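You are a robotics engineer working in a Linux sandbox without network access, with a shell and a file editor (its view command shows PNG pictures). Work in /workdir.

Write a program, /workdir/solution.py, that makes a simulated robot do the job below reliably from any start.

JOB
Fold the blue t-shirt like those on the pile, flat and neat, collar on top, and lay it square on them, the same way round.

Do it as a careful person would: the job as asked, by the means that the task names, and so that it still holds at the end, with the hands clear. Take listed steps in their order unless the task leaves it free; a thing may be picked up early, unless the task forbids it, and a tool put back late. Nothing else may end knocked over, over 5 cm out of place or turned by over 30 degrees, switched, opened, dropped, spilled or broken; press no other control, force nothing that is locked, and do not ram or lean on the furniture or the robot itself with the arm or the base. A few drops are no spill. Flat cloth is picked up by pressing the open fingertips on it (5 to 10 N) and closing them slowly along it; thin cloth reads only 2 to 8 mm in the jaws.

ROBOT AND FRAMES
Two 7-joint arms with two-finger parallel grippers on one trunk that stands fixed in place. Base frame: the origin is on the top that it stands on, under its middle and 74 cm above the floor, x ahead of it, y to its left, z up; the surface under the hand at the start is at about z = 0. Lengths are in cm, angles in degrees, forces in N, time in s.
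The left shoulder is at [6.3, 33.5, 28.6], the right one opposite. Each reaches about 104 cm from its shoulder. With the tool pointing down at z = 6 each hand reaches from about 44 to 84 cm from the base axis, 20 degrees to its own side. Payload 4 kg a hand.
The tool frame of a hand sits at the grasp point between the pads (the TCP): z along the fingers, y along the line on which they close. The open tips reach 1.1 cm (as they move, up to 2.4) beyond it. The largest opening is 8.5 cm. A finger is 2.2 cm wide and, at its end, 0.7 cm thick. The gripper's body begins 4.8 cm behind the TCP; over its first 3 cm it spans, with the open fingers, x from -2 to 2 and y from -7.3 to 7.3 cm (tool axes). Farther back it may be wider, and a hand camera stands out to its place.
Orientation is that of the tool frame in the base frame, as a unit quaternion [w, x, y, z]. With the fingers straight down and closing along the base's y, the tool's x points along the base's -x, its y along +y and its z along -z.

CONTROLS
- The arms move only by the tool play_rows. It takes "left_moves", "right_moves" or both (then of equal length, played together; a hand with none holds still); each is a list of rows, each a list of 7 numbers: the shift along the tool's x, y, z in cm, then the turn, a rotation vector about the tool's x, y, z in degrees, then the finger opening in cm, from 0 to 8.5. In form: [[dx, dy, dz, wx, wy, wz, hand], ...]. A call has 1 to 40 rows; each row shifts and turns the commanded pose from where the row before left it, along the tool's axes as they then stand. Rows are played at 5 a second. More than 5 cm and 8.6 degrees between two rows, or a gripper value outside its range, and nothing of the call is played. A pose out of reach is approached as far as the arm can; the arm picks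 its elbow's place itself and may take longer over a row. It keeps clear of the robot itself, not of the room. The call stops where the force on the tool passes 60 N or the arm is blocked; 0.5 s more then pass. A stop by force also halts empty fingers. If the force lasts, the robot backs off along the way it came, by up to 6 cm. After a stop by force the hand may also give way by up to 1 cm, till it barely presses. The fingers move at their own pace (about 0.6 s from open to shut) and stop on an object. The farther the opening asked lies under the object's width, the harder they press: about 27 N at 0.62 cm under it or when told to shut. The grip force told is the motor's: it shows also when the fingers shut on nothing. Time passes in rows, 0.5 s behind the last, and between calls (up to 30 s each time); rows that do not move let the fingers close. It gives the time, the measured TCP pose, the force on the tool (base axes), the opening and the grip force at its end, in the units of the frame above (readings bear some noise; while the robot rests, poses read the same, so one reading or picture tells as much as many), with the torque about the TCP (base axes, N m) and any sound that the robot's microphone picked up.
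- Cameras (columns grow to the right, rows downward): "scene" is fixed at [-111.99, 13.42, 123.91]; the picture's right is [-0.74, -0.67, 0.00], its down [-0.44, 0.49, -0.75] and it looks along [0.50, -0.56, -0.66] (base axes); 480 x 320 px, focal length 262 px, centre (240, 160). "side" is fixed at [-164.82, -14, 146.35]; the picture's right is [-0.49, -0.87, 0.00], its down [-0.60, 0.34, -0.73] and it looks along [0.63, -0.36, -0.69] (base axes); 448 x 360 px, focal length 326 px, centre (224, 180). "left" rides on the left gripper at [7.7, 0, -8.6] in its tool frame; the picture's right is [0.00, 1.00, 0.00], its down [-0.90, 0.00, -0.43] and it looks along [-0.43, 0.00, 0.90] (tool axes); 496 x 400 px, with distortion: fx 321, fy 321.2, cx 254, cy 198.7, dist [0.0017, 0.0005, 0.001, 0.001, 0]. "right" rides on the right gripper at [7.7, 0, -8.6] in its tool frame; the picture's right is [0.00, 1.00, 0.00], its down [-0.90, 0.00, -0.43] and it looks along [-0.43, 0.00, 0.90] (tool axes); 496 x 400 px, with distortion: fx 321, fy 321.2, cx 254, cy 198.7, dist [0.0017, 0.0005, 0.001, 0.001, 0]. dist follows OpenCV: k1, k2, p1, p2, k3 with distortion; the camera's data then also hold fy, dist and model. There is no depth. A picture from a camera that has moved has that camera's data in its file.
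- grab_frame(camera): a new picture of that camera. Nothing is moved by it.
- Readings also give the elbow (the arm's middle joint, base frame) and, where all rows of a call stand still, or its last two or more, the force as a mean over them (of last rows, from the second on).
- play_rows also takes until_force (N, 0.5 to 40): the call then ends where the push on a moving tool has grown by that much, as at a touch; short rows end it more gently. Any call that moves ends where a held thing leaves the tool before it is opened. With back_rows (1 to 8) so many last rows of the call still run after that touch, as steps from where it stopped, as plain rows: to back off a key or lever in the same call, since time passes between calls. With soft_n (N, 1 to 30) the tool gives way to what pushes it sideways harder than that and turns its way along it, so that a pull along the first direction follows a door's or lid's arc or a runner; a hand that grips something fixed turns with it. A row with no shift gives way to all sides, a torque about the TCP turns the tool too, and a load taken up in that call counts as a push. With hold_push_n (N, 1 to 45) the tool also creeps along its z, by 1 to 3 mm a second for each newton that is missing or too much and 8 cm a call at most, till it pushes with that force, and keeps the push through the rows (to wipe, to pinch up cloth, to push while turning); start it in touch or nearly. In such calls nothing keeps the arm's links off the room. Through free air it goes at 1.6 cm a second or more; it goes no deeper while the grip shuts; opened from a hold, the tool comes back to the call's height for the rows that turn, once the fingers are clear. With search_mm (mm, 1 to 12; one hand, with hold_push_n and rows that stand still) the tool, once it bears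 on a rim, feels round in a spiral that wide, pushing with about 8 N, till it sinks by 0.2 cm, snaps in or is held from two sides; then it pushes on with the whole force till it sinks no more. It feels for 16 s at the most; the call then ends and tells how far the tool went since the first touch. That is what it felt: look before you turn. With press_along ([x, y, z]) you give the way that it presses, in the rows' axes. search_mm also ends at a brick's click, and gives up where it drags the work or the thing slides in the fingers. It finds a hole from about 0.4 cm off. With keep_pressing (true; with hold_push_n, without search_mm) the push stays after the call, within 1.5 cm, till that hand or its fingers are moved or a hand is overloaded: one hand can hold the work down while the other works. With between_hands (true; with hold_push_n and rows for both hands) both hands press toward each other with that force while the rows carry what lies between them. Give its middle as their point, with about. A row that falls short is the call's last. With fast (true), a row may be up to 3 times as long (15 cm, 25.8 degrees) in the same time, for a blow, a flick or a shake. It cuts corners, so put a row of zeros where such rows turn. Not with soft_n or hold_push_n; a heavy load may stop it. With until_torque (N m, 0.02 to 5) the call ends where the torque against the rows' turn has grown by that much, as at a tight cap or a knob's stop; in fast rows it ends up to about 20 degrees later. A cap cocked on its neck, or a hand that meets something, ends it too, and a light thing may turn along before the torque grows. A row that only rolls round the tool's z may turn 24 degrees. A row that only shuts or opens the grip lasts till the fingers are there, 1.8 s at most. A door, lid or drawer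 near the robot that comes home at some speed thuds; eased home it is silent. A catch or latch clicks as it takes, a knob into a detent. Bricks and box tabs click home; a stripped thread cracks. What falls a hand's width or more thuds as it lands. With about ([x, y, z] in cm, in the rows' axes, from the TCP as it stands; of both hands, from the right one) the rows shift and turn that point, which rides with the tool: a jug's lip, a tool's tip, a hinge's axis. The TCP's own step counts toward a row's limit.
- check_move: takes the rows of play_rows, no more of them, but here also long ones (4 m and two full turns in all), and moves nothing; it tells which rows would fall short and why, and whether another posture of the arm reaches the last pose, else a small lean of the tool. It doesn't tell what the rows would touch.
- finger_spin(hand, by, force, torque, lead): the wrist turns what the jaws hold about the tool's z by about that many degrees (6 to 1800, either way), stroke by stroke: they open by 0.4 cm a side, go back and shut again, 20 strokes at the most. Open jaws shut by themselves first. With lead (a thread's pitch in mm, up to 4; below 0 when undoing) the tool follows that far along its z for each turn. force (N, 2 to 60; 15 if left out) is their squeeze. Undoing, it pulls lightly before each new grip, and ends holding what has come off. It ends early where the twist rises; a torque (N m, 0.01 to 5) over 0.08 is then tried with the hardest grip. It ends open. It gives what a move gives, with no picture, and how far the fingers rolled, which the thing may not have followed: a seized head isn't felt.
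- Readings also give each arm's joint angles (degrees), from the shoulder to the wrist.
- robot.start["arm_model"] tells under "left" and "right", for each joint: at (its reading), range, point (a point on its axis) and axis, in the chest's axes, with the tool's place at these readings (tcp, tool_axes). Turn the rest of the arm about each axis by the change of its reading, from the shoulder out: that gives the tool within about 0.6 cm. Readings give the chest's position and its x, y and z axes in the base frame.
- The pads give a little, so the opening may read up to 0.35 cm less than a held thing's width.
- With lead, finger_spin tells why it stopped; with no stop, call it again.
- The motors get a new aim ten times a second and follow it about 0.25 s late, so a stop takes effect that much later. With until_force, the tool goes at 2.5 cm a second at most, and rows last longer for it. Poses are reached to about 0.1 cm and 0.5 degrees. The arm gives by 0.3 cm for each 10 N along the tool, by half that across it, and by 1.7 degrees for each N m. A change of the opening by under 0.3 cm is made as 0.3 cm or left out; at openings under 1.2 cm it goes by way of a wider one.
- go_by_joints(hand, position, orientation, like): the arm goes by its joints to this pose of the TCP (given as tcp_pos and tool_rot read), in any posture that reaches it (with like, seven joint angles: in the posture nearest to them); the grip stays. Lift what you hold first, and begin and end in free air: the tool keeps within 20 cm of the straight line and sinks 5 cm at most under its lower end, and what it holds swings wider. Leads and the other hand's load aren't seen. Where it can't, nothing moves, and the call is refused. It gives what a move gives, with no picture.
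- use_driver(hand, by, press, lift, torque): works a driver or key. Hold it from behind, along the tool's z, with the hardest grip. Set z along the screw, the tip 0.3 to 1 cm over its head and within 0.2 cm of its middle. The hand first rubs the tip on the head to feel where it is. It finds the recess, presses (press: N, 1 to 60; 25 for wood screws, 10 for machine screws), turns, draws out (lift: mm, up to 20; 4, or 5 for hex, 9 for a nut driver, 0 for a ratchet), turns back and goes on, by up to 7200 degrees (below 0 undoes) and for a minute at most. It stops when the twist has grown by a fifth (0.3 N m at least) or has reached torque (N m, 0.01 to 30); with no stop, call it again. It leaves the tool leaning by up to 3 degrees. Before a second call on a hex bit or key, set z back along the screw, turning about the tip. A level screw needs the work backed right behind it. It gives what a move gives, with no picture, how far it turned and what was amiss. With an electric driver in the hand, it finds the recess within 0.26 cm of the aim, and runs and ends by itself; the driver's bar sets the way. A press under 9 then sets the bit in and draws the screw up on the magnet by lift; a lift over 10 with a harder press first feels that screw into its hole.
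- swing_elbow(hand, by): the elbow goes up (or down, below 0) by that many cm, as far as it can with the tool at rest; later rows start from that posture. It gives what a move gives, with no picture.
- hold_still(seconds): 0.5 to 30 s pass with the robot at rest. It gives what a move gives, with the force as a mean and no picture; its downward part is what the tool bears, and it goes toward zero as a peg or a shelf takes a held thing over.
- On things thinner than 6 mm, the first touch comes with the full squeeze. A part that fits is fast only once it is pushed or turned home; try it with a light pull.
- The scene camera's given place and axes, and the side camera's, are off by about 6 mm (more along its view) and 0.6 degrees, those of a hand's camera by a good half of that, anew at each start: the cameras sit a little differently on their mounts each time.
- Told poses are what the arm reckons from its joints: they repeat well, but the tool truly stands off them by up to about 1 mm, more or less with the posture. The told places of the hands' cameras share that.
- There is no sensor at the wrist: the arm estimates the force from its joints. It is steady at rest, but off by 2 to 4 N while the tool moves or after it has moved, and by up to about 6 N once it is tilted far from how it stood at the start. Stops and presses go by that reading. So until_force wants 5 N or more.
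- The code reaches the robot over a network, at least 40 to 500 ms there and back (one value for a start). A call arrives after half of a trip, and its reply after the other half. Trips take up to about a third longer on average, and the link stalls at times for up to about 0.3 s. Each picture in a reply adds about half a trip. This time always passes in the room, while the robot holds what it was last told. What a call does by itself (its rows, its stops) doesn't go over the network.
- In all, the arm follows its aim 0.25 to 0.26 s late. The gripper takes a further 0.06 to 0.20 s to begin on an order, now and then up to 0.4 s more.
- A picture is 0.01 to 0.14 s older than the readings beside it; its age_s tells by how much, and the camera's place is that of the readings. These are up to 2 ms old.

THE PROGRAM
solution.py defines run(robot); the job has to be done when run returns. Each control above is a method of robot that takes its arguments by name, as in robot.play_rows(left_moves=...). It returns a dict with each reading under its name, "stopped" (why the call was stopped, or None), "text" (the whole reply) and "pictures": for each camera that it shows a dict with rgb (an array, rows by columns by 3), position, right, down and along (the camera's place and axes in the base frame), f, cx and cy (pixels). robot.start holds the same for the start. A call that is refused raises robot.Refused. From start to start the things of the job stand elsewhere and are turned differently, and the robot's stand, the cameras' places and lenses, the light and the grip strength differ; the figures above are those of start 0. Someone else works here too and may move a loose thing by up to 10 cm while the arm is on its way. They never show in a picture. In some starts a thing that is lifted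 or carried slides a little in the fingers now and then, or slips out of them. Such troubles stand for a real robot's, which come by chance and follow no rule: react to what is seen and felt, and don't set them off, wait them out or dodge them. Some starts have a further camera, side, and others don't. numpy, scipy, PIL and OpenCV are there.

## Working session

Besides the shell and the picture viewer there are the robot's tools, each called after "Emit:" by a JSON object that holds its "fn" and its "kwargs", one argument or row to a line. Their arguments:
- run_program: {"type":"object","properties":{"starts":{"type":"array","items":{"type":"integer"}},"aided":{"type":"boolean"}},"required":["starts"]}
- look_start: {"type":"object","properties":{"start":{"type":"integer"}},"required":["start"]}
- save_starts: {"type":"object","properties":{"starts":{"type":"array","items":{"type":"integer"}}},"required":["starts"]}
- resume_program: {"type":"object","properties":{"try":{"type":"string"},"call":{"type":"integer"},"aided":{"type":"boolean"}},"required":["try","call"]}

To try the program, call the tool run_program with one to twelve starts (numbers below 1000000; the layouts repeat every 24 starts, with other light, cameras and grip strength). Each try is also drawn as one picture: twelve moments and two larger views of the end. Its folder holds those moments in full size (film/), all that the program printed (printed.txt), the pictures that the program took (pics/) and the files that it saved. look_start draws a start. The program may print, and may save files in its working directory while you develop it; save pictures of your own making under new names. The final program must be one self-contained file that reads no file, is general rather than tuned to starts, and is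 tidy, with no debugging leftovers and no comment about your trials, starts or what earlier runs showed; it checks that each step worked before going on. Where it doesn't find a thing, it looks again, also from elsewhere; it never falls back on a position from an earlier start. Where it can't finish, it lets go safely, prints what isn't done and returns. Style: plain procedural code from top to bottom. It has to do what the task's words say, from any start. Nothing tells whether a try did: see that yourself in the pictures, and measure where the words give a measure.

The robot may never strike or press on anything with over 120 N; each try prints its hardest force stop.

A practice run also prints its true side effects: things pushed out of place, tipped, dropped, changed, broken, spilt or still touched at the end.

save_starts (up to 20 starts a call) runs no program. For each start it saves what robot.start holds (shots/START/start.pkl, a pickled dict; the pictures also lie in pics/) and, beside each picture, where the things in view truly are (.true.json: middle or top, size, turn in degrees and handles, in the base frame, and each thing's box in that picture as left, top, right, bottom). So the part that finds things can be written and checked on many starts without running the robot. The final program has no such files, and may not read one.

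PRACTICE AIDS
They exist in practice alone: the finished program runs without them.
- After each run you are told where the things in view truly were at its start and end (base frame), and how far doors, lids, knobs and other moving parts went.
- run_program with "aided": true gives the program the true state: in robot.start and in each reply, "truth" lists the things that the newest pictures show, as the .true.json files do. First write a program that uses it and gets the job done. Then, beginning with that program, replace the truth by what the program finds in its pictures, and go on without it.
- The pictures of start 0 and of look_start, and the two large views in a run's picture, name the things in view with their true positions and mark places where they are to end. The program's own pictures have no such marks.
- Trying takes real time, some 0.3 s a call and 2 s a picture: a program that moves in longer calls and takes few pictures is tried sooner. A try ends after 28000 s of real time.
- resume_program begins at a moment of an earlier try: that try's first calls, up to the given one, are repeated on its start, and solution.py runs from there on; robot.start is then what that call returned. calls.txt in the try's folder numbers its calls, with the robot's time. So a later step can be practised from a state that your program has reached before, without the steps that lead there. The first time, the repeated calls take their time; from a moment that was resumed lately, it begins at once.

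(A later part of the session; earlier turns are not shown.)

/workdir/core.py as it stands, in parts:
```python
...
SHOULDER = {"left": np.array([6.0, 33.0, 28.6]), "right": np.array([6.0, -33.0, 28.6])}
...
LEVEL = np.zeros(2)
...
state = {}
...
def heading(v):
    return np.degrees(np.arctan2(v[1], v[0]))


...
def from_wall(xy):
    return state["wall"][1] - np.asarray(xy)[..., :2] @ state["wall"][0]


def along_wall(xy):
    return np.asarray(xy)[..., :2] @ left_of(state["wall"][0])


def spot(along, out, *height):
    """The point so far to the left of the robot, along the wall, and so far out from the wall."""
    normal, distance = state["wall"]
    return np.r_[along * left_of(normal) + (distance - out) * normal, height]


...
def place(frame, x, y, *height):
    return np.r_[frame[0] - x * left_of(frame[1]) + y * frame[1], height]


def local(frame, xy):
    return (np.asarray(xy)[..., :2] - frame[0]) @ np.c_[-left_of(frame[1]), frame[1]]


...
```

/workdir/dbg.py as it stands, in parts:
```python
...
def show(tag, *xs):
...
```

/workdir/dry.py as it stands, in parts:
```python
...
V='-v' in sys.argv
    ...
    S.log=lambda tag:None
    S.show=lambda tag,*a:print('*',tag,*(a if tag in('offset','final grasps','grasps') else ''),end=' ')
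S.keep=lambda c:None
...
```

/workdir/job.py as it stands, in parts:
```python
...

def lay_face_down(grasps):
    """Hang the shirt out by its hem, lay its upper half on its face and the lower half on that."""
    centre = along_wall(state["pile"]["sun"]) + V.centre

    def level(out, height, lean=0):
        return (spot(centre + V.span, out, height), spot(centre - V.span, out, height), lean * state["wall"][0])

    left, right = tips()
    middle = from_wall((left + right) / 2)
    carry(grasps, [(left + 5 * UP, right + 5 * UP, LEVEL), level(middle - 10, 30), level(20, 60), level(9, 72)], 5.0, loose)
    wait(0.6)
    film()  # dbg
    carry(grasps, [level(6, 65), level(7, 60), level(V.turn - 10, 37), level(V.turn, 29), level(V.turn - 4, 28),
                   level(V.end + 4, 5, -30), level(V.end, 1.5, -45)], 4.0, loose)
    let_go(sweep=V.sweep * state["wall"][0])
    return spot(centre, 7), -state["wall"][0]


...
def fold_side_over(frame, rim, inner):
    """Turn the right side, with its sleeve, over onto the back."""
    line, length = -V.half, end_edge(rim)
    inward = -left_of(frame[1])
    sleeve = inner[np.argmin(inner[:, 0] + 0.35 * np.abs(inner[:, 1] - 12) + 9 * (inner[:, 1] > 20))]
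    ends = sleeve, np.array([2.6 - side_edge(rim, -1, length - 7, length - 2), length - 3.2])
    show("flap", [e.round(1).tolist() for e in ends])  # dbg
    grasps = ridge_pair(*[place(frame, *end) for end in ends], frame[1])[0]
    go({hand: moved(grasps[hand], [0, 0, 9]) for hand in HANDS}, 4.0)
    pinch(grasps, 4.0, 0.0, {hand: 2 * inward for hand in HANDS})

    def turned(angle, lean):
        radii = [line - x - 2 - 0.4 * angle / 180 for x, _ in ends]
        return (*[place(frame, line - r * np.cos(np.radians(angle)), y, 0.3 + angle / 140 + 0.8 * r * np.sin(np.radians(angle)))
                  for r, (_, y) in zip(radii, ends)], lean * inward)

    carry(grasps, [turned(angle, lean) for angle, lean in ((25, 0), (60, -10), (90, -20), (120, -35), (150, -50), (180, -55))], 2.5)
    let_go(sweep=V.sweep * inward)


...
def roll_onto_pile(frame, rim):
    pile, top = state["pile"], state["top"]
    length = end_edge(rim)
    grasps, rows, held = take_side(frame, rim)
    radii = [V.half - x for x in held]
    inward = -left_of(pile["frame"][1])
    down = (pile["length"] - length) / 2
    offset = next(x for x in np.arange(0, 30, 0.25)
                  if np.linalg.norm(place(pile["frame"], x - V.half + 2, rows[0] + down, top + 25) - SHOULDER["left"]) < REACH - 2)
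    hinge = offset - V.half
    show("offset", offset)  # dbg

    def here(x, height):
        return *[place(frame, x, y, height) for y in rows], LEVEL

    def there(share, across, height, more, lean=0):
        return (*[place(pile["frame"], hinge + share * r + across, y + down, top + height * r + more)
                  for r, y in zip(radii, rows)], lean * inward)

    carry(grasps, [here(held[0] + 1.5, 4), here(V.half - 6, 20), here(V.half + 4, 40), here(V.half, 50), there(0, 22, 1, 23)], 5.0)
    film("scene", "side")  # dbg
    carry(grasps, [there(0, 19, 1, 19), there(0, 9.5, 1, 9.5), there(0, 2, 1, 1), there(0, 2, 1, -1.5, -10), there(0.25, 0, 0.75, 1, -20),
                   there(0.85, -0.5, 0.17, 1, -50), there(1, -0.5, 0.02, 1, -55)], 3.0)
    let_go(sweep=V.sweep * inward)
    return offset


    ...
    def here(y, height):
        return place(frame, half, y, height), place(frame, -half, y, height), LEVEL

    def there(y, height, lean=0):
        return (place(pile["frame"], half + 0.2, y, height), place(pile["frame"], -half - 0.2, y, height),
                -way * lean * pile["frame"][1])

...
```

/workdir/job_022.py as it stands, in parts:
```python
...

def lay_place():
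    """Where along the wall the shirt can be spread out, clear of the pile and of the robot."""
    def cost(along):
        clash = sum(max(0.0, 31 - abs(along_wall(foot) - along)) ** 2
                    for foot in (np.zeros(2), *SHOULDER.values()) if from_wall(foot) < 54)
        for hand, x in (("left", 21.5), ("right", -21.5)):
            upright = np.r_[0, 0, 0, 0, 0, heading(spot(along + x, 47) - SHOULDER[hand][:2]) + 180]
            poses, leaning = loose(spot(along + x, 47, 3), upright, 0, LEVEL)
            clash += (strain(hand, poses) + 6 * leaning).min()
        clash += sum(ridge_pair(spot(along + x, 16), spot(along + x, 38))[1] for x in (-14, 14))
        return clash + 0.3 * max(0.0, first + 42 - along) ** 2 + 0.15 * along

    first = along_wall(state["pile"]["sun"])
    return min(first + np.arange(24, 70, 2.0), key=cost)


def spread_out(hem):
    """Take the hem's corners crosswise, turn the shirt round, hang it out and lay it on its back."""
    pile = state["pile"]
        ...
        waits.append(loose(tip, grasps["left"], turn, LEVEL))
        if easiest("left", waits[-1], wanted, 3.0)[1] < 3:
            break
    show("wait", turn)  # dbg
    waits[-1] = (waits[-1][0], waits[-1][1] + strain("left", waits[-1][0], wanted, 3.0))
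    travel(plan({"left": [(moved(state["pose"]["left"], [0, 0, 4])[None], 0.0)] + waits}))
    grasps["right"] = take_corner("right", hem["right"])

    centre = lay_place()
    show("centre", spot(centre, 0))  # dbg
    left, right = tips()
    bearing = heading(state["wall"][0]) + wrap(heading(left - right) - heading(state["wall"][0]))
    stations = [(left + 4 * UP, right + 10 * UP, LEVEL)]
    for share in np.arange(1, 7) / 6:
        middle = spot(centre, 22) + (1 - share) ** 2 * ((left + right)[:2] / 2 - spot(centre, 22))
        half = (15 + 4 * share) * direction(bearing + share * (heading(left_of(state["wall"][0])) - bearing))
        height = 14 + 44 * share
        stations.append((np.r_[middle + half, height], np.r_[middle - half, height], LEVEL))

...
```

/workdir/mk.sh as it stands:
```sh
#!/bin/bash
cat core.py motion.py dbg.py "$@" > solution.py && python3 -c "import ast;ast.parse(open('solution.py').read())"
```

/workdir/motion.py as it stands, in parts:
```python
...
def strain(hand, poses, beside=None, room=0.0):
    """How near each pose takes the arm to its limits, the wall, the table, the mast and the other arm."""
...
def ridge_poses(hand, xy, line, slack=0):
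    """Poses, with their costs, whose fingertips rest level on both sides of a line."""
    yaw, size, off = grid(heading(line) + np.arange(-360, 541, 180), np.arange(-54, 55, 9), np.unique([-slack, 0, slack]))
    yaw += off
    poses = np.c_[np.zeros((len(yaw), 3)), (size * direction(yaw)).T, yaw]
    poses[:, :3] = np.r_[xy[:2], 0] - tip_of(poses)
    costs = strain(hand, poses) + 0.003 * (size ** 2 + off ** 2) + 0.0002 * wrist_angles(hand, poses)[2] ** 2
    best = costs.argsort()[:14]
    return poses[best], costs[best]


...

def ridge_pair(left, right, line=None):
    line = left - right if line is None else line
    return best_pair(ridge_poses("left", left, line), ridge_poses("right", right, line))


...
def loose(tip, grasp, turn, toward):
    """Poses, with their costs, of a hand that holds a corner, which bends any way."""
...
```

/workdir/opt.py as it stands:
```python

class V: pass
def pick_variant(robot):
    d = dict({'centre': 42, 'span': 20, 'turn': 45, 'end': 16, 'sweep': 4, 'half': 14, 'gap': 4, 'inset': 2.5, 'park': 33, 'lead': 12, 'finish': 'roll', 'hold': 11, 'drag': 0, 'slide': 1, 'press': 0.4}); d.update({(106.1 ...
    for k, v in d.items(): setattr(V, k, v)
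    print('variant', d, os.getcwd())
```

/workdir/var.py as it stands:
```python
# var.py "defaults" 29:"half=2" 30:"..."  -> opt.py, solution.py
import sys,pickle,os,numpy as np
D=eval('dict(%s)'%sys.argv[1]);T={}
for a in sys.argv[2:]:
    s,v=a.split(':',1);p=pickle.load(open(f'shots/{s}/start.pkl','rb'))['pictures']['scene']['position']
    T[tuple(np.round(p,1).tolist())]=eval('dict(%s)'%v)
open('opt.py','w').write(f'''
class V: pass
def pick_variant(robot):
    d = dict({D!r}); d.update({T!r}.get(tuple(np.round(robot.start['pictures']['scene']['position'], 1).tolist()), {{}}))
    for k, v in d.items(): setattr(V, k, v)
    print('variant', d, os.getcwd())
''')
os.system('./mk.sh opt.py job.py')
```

```bash
cd /workdir && python3 - <<'E'
j=open('job.py').read()
j=j.replace('''def lay_face_down(grasps):''','''def lay_place():
    """Where along the wall the shirt can be spread out and folded, clear of the pile and of the robot."""
    def cost(along):
        clash = sum(max(0.0, 31 - abs(along_wall(foot) - along)) ** 2
                    for foot in (np.zeros(2), *SHOULDER.values()) if from_wall(foot) < 50)
        for hand, x in (("left", 20), ("right", -20)):
            upright = np.r_[0, 0, 0, 0, 0, heading(spot(along + x, 44) - SHOULDER[hand][:2]) + 180]
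            poses, leaning = loose(spot(along + x, 44, 29), upright, 0, LEVEL)
            clash += (strain(hand, poses) + 6 * leaning).min()
        clash += ridge_pair(spot(along - 24, 18), spot(along - 21, 39), spot(0, 1) - spot(0, 0), 45)[1]
        clash += ridge_pair(spot(along - 11.5, 16), spot(along - 11.5, 39))[1]
        return clash + 0.3 * max(0.0, first + 42 - along) ** 2 + 0.15 * along

    first = along_wall(state["pile"]["sun"])
    return min(first + np.arange(24, 64, 2.0), key=cost)


def lay_face_down(grasps):''').replace('''    centre = along_wall(state["pile"]["sun"]) + V.centre
''','''    centre = lay_place()
    show("centre", centre - along_wall(state["pile"]["sun"]))  # dbg
''').replace("for end in ends], frame[1])[0]","for end in ends], frame[1], 45)[0]").replace("(150, -50), (180, -55))], 2.5)","(150, -50), (180, -55))], 2.5, supple)")
j=j.replace('''here(V.half + 4, 40), here(V.half, 50), there(0, 22, 1, 23)], 5.0)''','''here(V.half + 4, 40), here(V.half, 50),
                   here(local(frame, place(pile["frame"], hinge + 22, 0))[0], 51), there(0, 22, 1, 23)], 5.0)''')
open('job.py','w').write(j)
s=open('motion.py').read()
s=s.replace('''def ridge_pair(left, right, line=None):''','''def ridge_pair(left, right, line=None, slack=0):''').replace('ridge_poses("left", left, line), ridge_poses("right", right, line))','ridge_poses("left", left, line, slack), ridge_poses("right", right, line, slack))')
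s=s.replace("np.unique([-slack, 0, slack]))","np.unique(np.linspace(-slack, slack, 5)))").replace("best = costs.argsort()[:14]","best = costs.argsort()[:30 if slack else 14]")
open('motion.py','w').write(s)
d=open('dry.py').read().replace("('offset',","('centre','offset',");open('dry.py','w').write(d)
E
D="span=20,turn=45,end=16,sweep=4,half=14,gap=4,inset=2.5,park=33,lead=12,finish='roll',hold=11,drag=0,slide=1,press=0.4"
python3 var.py "$D" 5:"finish='b'" 3:"finish='b'" 4:"finish='a'" 8:"finish='a'" && python3 dry.py 0 1 5 3 4 8 7 2>&1 | grep -v -e variant -e pole| cut -c1-250
```

```text
===== 0 B
* pile    true pile [0.0, 48.3, 2.9] 1.0
* corners * grasps [[-0.0, 0.0, 139.0], [-0.0, 0.0, 139.0]] * shifts * centre 48.0    plan left [0, 0, 0, 0, 0, 0, 0, 6, 33, 31] worst [69.2, 15.7, 67.7] [ 45.   0. 135.]
* flap * shirt * side * offset 10.75 * end * end sim t 87 cpu 7

===== 1 A
* pile    true pile [-0.0, 45.1, 2.9] -3.0
* corners * grasps [[-2.0, -9.0, 78.0], [-15.0, -33.0, 246.0]] * shifts * centre 62.0 * flap * shirt * side * offset 4.0    plan right [0, 0, 0, 0, 0, 0, 0, 0, 0, 0, 0, 0, 2, 18, 20, 3, 55, 106] worst [12.5, 59.1, 52.7] [  0.   6. 177.]
   plan right [24, 1, 0, 0, 0, 0, 0, 0, 0, 0, 0, 0, 0] worst [9.7, 59.2, 48.7] [ -0.   0. 177.]
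* end * end sim t 86 cpu 8

===== 5 B
* pile    true pile [-0.0, 46.6, 2.9] -3.0
* corners * grasps [[-0.0, 0.0, 120.0], [-0.0, 0.0, 120.0]] * shifts * centre 52.0    plan left [0, 0, 0, 0, 0, 0, 0, 0, 7, 35, 36] worst [73.5, 10.4, 73.2] [ 60.   0. 135.]
   plan left [13, 1, 1, 0, 0, 0, 0, 0, 0, 0, 0, 0, 0, 0, 0] worst [73.1, 7.8, 66.1] [ 60.  15. 135.]
* flap * shirt * side * package * final grasps 11.515888957828206 [[32.0, -32.0, 135.0], [-0.0, 0.0, 135.0]] * end sim t 95 cpu 9

===== 3 A
* pile    true pile [0.0, 48.2, 2.9] 1.0
* corners * grasps [[0.0, 0.0, 89.0], [-7.0, 35.0, 102.0]] * shifts * centre 62.0 * flap * shirt * side * package * final grasps 14.501355902534367 [[-0.0, -27.0, 90.0], [0.0, 36.0, 90.0]] * end sim t 88 cpu 9

===== 4 B
* pile    true pile [0.0, 48.0, 2.9] 2.5
* corners * grasps [[-0.0, 0.0, 135.0], [-0.0, 0.0, 135.0]] * shifts * centre 54.0    plan left [0, 0, 0, 0, 0, 0, 0, 0, 11, 47, 56] worst [75.4, 10.4, 73.2] [ 60.   0. 136.]
   plan left [16, 5, 1, 0, 0, 0, 0, 0, 1, 0, 0, 0, 0, 0, 0] worst [75.0, 7.8, 66.1] [ 60.  15. 136.]
* flap * shirt * side * package * final grasps 4.688161095759475 [[13.0, -13.0, 136.0], [-0.0, 0.0, 136.0]]    plan left [0, 0, 0, 0, 0, 0, 0, 0, 0, 0, 0, 1, 13] worst [12.2, 65.1, 33.7] [  7. -84. 183.]
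   plan left [9, 5, 3, 4, 2, 1, 1, 0, 0] worst [12.2, 65.1, 29.7] [  7. -84. 183.]
* end sim t 96 cpu 8

===== 8 A
* pile    true pile [0.0, 48.5, 2.9] 1.0
* corners * grasps [[1.0, -9.0, 94.0], [-6.0, -36.0, 261.0]] * shifts * centre 60.0 * flap    plan left [0, 0, 0, 0, 0, 0, 0, 8] worst [35.1, 18.7, 11.3] [ -8.  -3. 202.]
* shirt * side * package * final grasps 12.621843658519545 [[-0.0, -18.0, 270.0], [0.0, 0.0, 90.0]]    plan left [0, 0, 0, 0, 1, 0, 0, 0, 0, 4, 14, 27, 15] worst [17.3, 61.1, 35.3] [-35. -23. 213.]
   plan right [0, 0, 0, 0, 0, 0, 0, 0, 0, 2, 19, 24, 17] worst [-5.0, 61.6, 35.6] [-11. -24.  93.]
   plan left [31, 13, 7, 5, 0, 1, 0, 0, 2] worst [12.1, 65.1, 30.3] [-55. -36. 213.]
   plan right [29, 13, 1, 2, 0, 0, 0, 0, 0] worst [-10.5, 65.4, 31.2] [-28. -26.  98.]
* end sim t 98 cpu 8

===== 7 B
* pile    true pile [0.0, 49.1, 2.9] 1.5
* corners * grasps [[-24.0, 27.0, 131.0], [-16.0, 7.0, 156.0]]    plan left [0, 0, 0, 0, 0, 159] worst [48.3, 46.4, 16.2] [-22.  14. 131.]
   plan right [0, 0, 0, 0, 0, 159] worst [29.9, 43.2, 16.6] [ 11. -13. 156.]
* shifts * centre 30.0    plan left [10, 2, 0, 0, 0, 0, 0, 16, 60, 71] worst [51.4, 10.5, 73.2] [ 60.   0. 121.]
   plan left [24, 7, 3, 0, 0, 0, 0, 0, 0, 0, 0, 0, 0, 0, 0] worst [51.0, 7.8, 66.1] [ 60.  15. 121.]
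* flap * shirt * side * offset 0.0 * end * end sim t 88 cpu 7
```

```bash
cd /workdir && sed -i 's/level(20, 60), level(9, 72)\]/level(22, 58), level(12, 70)]/' job.py && D="span=20,turn=45,end=16,sweep=4,half=14,gap=4,inset=2.5,park=33,lead=12,finish='roll',hold=11,drag=0,slide=1,press=0.4"
python3 var.py "$D" 6:"slide=2" 11:"slide=3" 5:"slide=2,gap=5,inset=1.0" 12:"finish='b'" 13:"finish='b',hold=8.5" 14:"finish='b',hold=10,drag=12,gap=5,inset=1" 3:"finish='b',hold=10" 18:"finish='a'" 19:"finish='a',hold=9,gap=3,inset=2" 8:"finish='a'" && python3 dry.py 6 11 13 14 19 2>&1 | grep -v -e variant -e pole| cut -c1-200
```

```text
===== 6 B
* pile    true pile [0.0, 48.8, 2.9] 1.0
* corners * grasps [[-0.0, 0.0, 140.0], [-0.0, 0.0, 140.0]] * shifts * centre 48.0    plan left [0, 0, 0, 0, 0, 0, 0, 30, 30] worst [69.2, 17.4, 66.0] [ 30. -15. 135.]
* flap * shirt * side * offset 10.75 * end * end sim t 103 cpu 7

===== 11 B
* pile    true pile [0.0, 42.8, 2.9] 2.5
* corners * grasps [[-0.0, 0.0, 129.0], [-0.0, 0.0, 129.0]] * shifts * centre 48.0    plan left [0, 0, 0, 0, 0, 0, 0, 0, 27, 25] worst [69.2, 17.4, 66.0] [ 30. -15. 134.]
* flap * shirt * side * offset 9.5 * end * end sim t 87 cpu 7

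===== 13 B
* pile    true pile [0.0, 42.1, 2.9] 0.0
* corners * grasps [[-0.0, 0.0, 132.0], [-0.0, 0.0, 132.0]] * shifts * centre 48.0    plan left [0, 0, 0, 0, 0, 0, 0, 0, 30, 37] worst [69.4, 13.4, 71.2] [ 60.   0. 135.]
   plan left [10, 1, 1, 0, 0, 0, 0, 0, 0, 0, 0, 0, 0, 0, 0] worst [69.1, 7.8, 66.1] [ 60.  15. 135.]
* flap * shirt * side * package * final grasps 8.78488011551031 [[25.0, -25.0, 135.0], [-0.0, 0.0, 135.0]] * end sim t 94 cpu 8

===== 14 B
* pile    true pile [-0.0, 46.9, 2.9] -1.0
* corners * grasps [[-0.0, 0.0, 134.0], [-0.0, 0.0, 134.0]] * shifts * centre 48.0    plan left [0, 0, 0, 0, 0, 0, 0, 0, 1, 33, 38] worst [69.5, 13.4, 71.2] [ 60.   0. 135.]
   plan left [10, 1, 1, 0, 0, 0, 0, 0, 0, 0, 0, 0, 0, 0, 0] worst [69.1, 7.8, 66.1] [ 60.  15. 135.]
* flap * shirt * side * package * final grasps 8.748340750049746 [[25.0, -25.0, 135.0], [-0.0, 0.0, 135.0]] * end sim t 95 cpu 8

===== 19 B
* pile    true pile [0.0, 43.3, 2.9] 0.5
* corners * grasps [[-6.0, 6.0, 135.0], [-0.0, 0.0, 135.0]] * shifts * centre 48.0    plan left [0, 0, 0, 0, 0, 0, 0, 1, 33, 38] worst [69.4, 13.5, 71.2] [ 60.   0. 134.]
   plan left [10, 1, 0, 0, 0, 0, 0, 0, 0, 0, 0, 0, 0, 0, 0] worst [69.0, 7.8, 66.1] [ 60.  15. 134.]
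* flap * shirt * side * package * final grasps 3.111956009602144 [[6.0, -6.0, 134.0], [-0.0, 0.0, 134.0]] * end sim t 95 cpu 8
```

Emit:
{"fn": "run_program", "kwargs": {
  "starts": [0,6,11,5,1,12,13,14,3,18,19,8],
  "aided": true
}}

```text
start 0: the program ran to its end; ended at 48 s after 24 calls; force stops 0; side effects: none; picture: runs/023_start0/film.png
truly, at the start (base frame, cm): blue t-shirt middle [32.8, -20.2, 3.3], its own corners (two of the hem, then the upper outer ends) [[40.0, -40.8, 0.2], [12.1, -16.6, 0.2], [34.7, -7.3, 0.1], [42.3, -17.0, 0.1]], the middle of its top edge [35.7, -17.9, 7.3], 25% lying open; folded blue t-shirt middle [53.4, -58.2, 2.9], turned -44.0 degrees; folded blue t-shirt middle [54.3, -56.6, 0.9], turned -46.0 degrees
truly, at the end (base frame, cm): blue t-shirt middle [39.9, -3.6, 0.9], its own corners (two of the hem, then the upper outer ends) [[58.9, -17.6, 2.8], [27.0, 14.9, 3.2], [28.9, 21.1, 0.2], [64.7, -17.1, 0.1]], the middle of its top edge [48.5, 5.5, 0.2], 49% lying open
EXC TypeError("unsupported operand type(s) for +: 'NoneType' and 'int'")

start 6: the program ran to its end; ended at 44 s after 24 calls; force stops 0; side effects: none; picture: runs/023_start6/film.png
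truly, at the start (base frame, cm): blue t-shirt middle [34.7, -17.3, 3.3], its own corners (two of the hem, then the upper outer ends) [[42.3, -37.7, 0.2], [13.9, -14.2, 0.2], [36.3, -4.4, 0.1], [44.1, -13.9, 0.1]], the middle of its top edge [37.5, -14.9, 7.3], 25% lying open; folded blue t-shirt middle [53.4, -58.2, 2.9], turned -44.0 degrees; folded blue t-shirt middle [54.3, -56.6, 0.9], turned -46.0 degrees
truly, at the end (base frame, cm): blue t-shirt middle [40.4, -3.2, 0.9], its own corners (two of the hem, then the upper outer ends) [[59.0, -16.0, 4.9], [26.9, 14.9, 2.9], [29.2, 20.1, 0.1], [63.7, -16.4, 0.1]], the middle of its top edge [48.9, 4.4, 0.2], 49% lying open
EXC TypeError("unsupported operand type(s) for +: 'NoneType' and 'int'")

start 11: the program ran to its end; ended at 53 s after 27 calls; force stops 0; side effects: none; picture: runs/023_start11/film.png
truly, at the start (base frame, cm): blue t-shirt middle [33.5, -23.7, 3.3], its own corners (two of the hem, then the upper outer ends) [[37.1, -45.1, 0.2], [13.7, -16.6, 0.2], [37.5, -11.3, 0.1], [43.4, -22.1, 0.1]], the middle of its top edge [36.7, -21.8, 7.3], 25% lying open; folded blue t-shirt middle [57.2, -54.5, 2.9], turned -43.0 degrees; folded blue t-shirt middle [57.9, -52.9, 0.9], turned -45.0 degrees
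truly, at the end (base frame, cm): blue t-shirt middle [40.7, -4.2, 0.8], its own corners (two of the hem, then the upper outer ends) [[59.1, -18.0, 1.5], [27.5, 14.7, 2.7], [29.7, 19.1, 0.5], [64.1, -17.5, 0.1]], the middle of its top edge [49.8, 3.3, 0.2], 49% lying open
EXC TypeError("unsupported operand type(s) for +: 'NoneType' and 'int'")

start 5: the program ran to its end; ended at 47 s after 25 calls; force stops 0; side effects: none; picture: runs/023_start5/film.png
truly, at the start (base frame, cm): blue t-shirt middle [36.2, -25.6, 3.3], its own corners (two of the hem, then the upper outer ends) [[36.2, -47.4, 0.2], [17.9, -15.3, 0.2], [42.3, -14.1, 0.1], [46.3, -25.8, 0.1]], the middle of its top edge [39.7, -24.4, 7.3], 25% lying open; folded blue t-shirt middle [56.8, -60.3, 2.9], turned -48.0 degrees; folded blue t-shirt middle [58.0, -59.1, 0.9], turned -50.0 degrees
truly, at the end (base frame, cm): blue t-shirt middle [39.5, -4.3, 0.9], its own corners (two of the hem, then the upper outer ends) [[59.1, -16.7, 3.2], [25.4, 13.5, 1.6], [28.5, 17.7, 0.1], [64.4, -14.9, 0.1]], the middle of its top edge [49.2, 5.0, 0.2], 48% lying open
EXC TypeError("unsupported operand type(s) for +: 'NoneType' and 'int'")

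start 1: the program ran to its end; ended at 113 s after 54 calls; force stops 0; side effects: none; picture: runs/023_start1/film.png
truly, at the start (base frame, cm): blue t-shirt middle [29.4, -17.0, 3.3], its own corners (two of the hem, then the upper outer ends) [[14.9, -33.3, 0.2], [22.5, 2.8, 0.2], [41.6, -12.4, 0.1], [36.8, -23.8, 0.1]], the middle of its top edge [32.8, -18.4, 7.3], 25% lying open; folded blue t-shirt middle [19.8, -57.8, 2.9], turned -93.0 degrees; folded blue t-shirt middle [21.5, -57.9, 0.9], turned -96.0 degrees
truly, at the end (base frame, cm): blue t-shirt middle [29.4, -17.0, 3.3], its own corners (two of the hem, then the upper outer ends) [[14.9, -33.3, 0.2], [22.5, 2.8, 0.2], [41.6, -12.4, 0.1], [36.8, -23.8, 0.1]], the middle of its top edge [32.8, -18.4, 7.3], 25% lying open; folded blue t-shirt middle [19.8, -57.8, 2.9], turned -93.0 degrees; folded blue t-shirt middle [21.5, -57.9, 0.9], turned -96.0 degrees
EXC Trouble('the hem was not picked up')

start 12: the program ran to its end; ended at 54 s after 27 calls; force stops 0; side effects: none; picture: runs/023_start12/film.png
truly, at the start (base frame, cm): blue t-shirt middle [32.8, -20.7, 3.3], its own corners (two of the hem, then the upper outer ends) [[39.4, -41.4, 0.2], [12.3, -16.4, 0.2], [35.1, -7.8, 0.1], [42.4, -17.7, 0.1]], the middle of its top edge [35.8, -18.4, 7.3], 25% lying open; folded blue t-shirt middle [53.4, -58.2, 2.9], turned -44.0 degrees; folded blue t-shirt middle [54.3, -56.6, 0.9], turned -46.0 degrees
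truly, at the end (base frame, cm): blue t-shirt middle [40.9, -3.5, 0.9], its own corners (two of the hem, then the upper outer ends) [[60.0, -16.7, 2.3], [27.5, 13.5, 3.3], [28.4, 19.6, 0.6], [65.2, -17.3, 0.1]], the middle of its top edge [48.3, 4.2, 0.2], 48% lying open
EXC TypeError("unsupported operand type(s) for +: 'NoneType' and 'int'")

start 13: the program ran to its end; ended at 53 s after 26 calls; force stops 0; side effects: none; picture: runs/023_start13/film.png
truly, at the start (base frame, cm): blue t-shirt middle [33.7, -20.2, 3.3], its own corners (two of the hem, then the upper outer ends) [[38.4, -41.5, 0.2], [13.6, -14.1, 0.2], [37.1, -7.6, 0.1], [43.5, -18.2, 0.1]], the middle of its top edge [36.9, -18.2, 7.3], 25% lying open; folded blue t-shirt middle [57.5, -53.9, 2.9], turned -45.0 degrees; folded blue t-shirt middle [58.5, -52.5, 0.9], turned -48.0 degrees
truly, at the end (base frame, cm): blue t-shirt middle [40.1, -4.9, 0.8], its own corners (two of the hem, then the upper outer ends) [[58.6, -18.8, 2.6], [26.9, 13.7, 3.5], [27.2, 19.5, 0.1], [66.2, -14.1, 0.1]], the middle of its top edge [49.6, 3.9, 0.2], 51% lying open
EXC TypeError("unsupported operand type(s) for +: 'NoneType' and 'int'")

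start 14: the program ran to its end; ended at 51 s after 27 calls; force stops 0; side effects: none; picture: runs/023_start14/film.png
truly, at the start (base frame, cm): blue t-shirt middle [33.4, -23.3, 3.3], its own corners (two of the hem, then the upper outer ends) [[38.6, -44.4, 0.2], [13.1, -17.7, 0.2], [36.5, -10.6, 0.1], [43.1, -20.9, 0.1]], the middle of its top edge [36.5, -21.2, 7.3], 25% lying open; folded blue t-shirt middle [54.2, -57.0, 2.9], turned -46.0 degrees; folded blue t-shirt middle [55.2, -55.6, 0.9], turned -48.0 degrees
truly, at the end (base frame, cm): blue t-shirt middle [40.5, -2.9, 0.8], its own corners (two of the hem, then the upper outer ends) [[59.5, -16.2, 2.2], [25.9, 14.8, 2.2], [27.7, 20.6, 0.2], [65.3, -17.1, 0.1]], the middle of its top edge [48.5, 5.5, 0.2], 49% lying open
EXC TypeError("unsupported operand type(s) for +: 'NoneType' and 'int'")

start 3: the program ran to its end; ended at 58 s after 24 calls; force stops 0; side effects: none; picture: runs/023_start3/film.png
truly, at the start (base frame, cm): blue t-shirt middle [30.5, -18.6, 3.3], its own corners (two of the hem, then the upper outer ends) [[19.4, -37.3, 0.2], [20.0, -0.4, 0.2], [41.6, -11.8, 0.1], [39.1, -23.8, 0.1]], the middle of its top edge [34.2, -19.4, 7.3], 25% lying open; folded blue t-shirt middle [16.7, -58.9, 2.9], turned -89.0 degrees; folded blue t-shirt middle [18.4, -58.4, 0.9], turned -91.0 degrees
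truly, at the end (base frame, cm): blue t-shirt middle [46.6, 2.5, 0.9], its own corners (two of the hem, then the upper outer ends) [[50.0, -17.5, 3.4], [49.3, 25.9, 1.4], [53.4, 26.9, 0.1], [55.5, -20.3, 0.1]], the middle of its top edge [60.3, 2.4, 0.2], 50% lying open
EXC TypeError("unsupported operand type(s) for +: 'NoneType' and 'int'")

start 18: the program ran to its end; ended at 49 s after 27 calls; force stops 0; side effects: none; picture: runs/023_start18/film.png
truly, at the start (base frame, cm): blue t-shirt middle [33.8, -20.2, 3.3], its own corners (two of the hem, then the upper outer ends) [[39.6, -41.2, 0.2], [13.4, -15.1, 0.2], [36.6, -7.5, 0.1], [43.5, -17.6, 0.1]], the middle of its top edge [36.9, -18.1, 7.3], 25% lying open; folded blue t-shirt middle [54.4, -56.6, 2.9], turned -45.0 degrees; folded blue t-shirt middle [55.3, -55.1, 0.9], turned -48.0 degrees
truly, at the end (base frame, cm): blue t-shirt middle [39.0, -4.4, 0.9], its own corners (two of the hem, then the upper outer ends) [[59.9, -16.1, 3.5], [25.2, 14.5, 3.2], [27.4, 20.2, 0.2], [63.2, -17.9, 0.1]], the middle of its top edge [48.1, 4.3, 0.2], 49% lying open
EXC TypeError("unsupported operand type(s) for +: 'NoneType' and 'int'")

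start 19: the program ran to its end; ended at 53 s after 25 calls; force stops 0; side effects: none; picture: runs/023_start19/film.png
truly, at the start (base frame, cm): blue t-shirt middle [31.8, -23.2, 3.3], its own corners (two of the hem, then the upper outer ends) [[37.6, -44.2, 0.2], [11.5, -18.0, 0.2], [34.7, -10.5, 0.1], [41.6, -20.6, 0.1]], the middle of its top edge [34.9, -21.1, 7.3], 25% lying open; folded blue t-shirt middle [56.0, -54.7, 2.9], turned -45.0 degrees; folded blue t-shirt middle [56.9, -53.3, 0.9], turned -48.0 degrees
truly, at the end (base frame, cm): blue t-shirt middle [39.3, -4.6, 0.9], its own corners (two of the hem, then the upper outer ends) [[58.8, -17.7, 1.7], [27.8, 15.2, 3.3], [26.9, 19.1, 0.1], [66.2, -18.4, 1.4]], the middle of its top edge [49.1, 5.2, 0.2], 49% lying open
EXC Trouble('a move was stopped: stopped in row 6 (left hand): the arm was blocked (upper arm on something outside); the commanded pose is now the measure

start 8: the program ran to its end; ended at 76 s after 25 calls; force stops 0; side effects: none; picture: runs/023_start8/film.png
truly, at the start (base frame, cm): blue t-shirt middle [27.9, -13.8, 3.3], its own corners (two of the hem, then the upper outer ends) [[18.3, -33.3, 0.2], [16.0, 3.6, 0.2], [38.4, -6.1, 0.1], [36.9, -18.3, 0.1]], the middle of its top edge [31.6, -14.2, 7.3], 25% lying open; folded blue t-shirt middle [16.1, -59.0, 2.9], turned -89.0 degrees; folded blue t-shirt middle [17.8, -58.4, 0.9], turned -91.0 degrees; yellow plug middle [29.2, -86.0, 0.6], turned -90.0 degrees
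truly, at the end (base frame, cm): blue t-shirt middle [45.9, 2.4, 0.8], its own corners (two of the hem, then the upper outer ends) [[49.0, -20.8, 4.1], [48.2, 25.7, 2.3], [53.5, 26.0, 0.5], [52.3, -23.7, 0.1]], the middle of its top edge [60.9, 2.1, 0.2], 49% lying open
EXC TypeError("unsupported operand type(s) for +: 'NoneType' and 'int'")
```

```bash
cd /workdir && ls && wc -l *.py
```

```text
core.py
core_old.py
dbg.py
dry.py
e1.py
e2.py
e3.py
e4.py
e5.py
e6.py
e7.py
e8.py
e9.py
fake.py
fk.py
fl.py
hmap.py
job.py
job_020.py
job_022.py
lay.py
layouts.pkl
lib0.py
mk.sh
mont.py
motion.py
motion_020.py
motion_022.py
motion_old.py
opt.py
orth.py
pics
res.py
runs
shots
show.py
solution.py
start0
t1.py
t2.py
t3.py
t4.py
t5.py
t6.py
t7.py
t8.py
util.py
v
var.py
walltest.py
xl.py
   281 core.py
   207 core_old.py
    78 dbg.py
    35 dry.py
    71 e1.py
    33 e2.py
    24 e3.py
    37 e4.py
    21 e5.py
    18 e6.py
    21 e7.py
    17 e8.py
     8 e9.py
    36 fake.py
    11 fk.py
    18 fl.py
    22 hmap.py
   393 job.py
   271 job_020.py
   362 job_022.py
     8 lay.py
   114 lib0.py
    14 mont.py
   413 motion.py
   334 motion_020.py
   392 motion_022.py
   243 motion_old.py
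     6 opt.py
     6 orth.py
    23 res.py
    16 show.py
  1171 solution.py
    12 t1.py
    10 t2.py
    16 t3.py
    17 t4.py
    11 t5.py
    16 t6.py
    12 t7.py
    16 t8.py
    41 util.py
    14 var.py
    31 walltest.py
    27 xl.py
  4927 total
```

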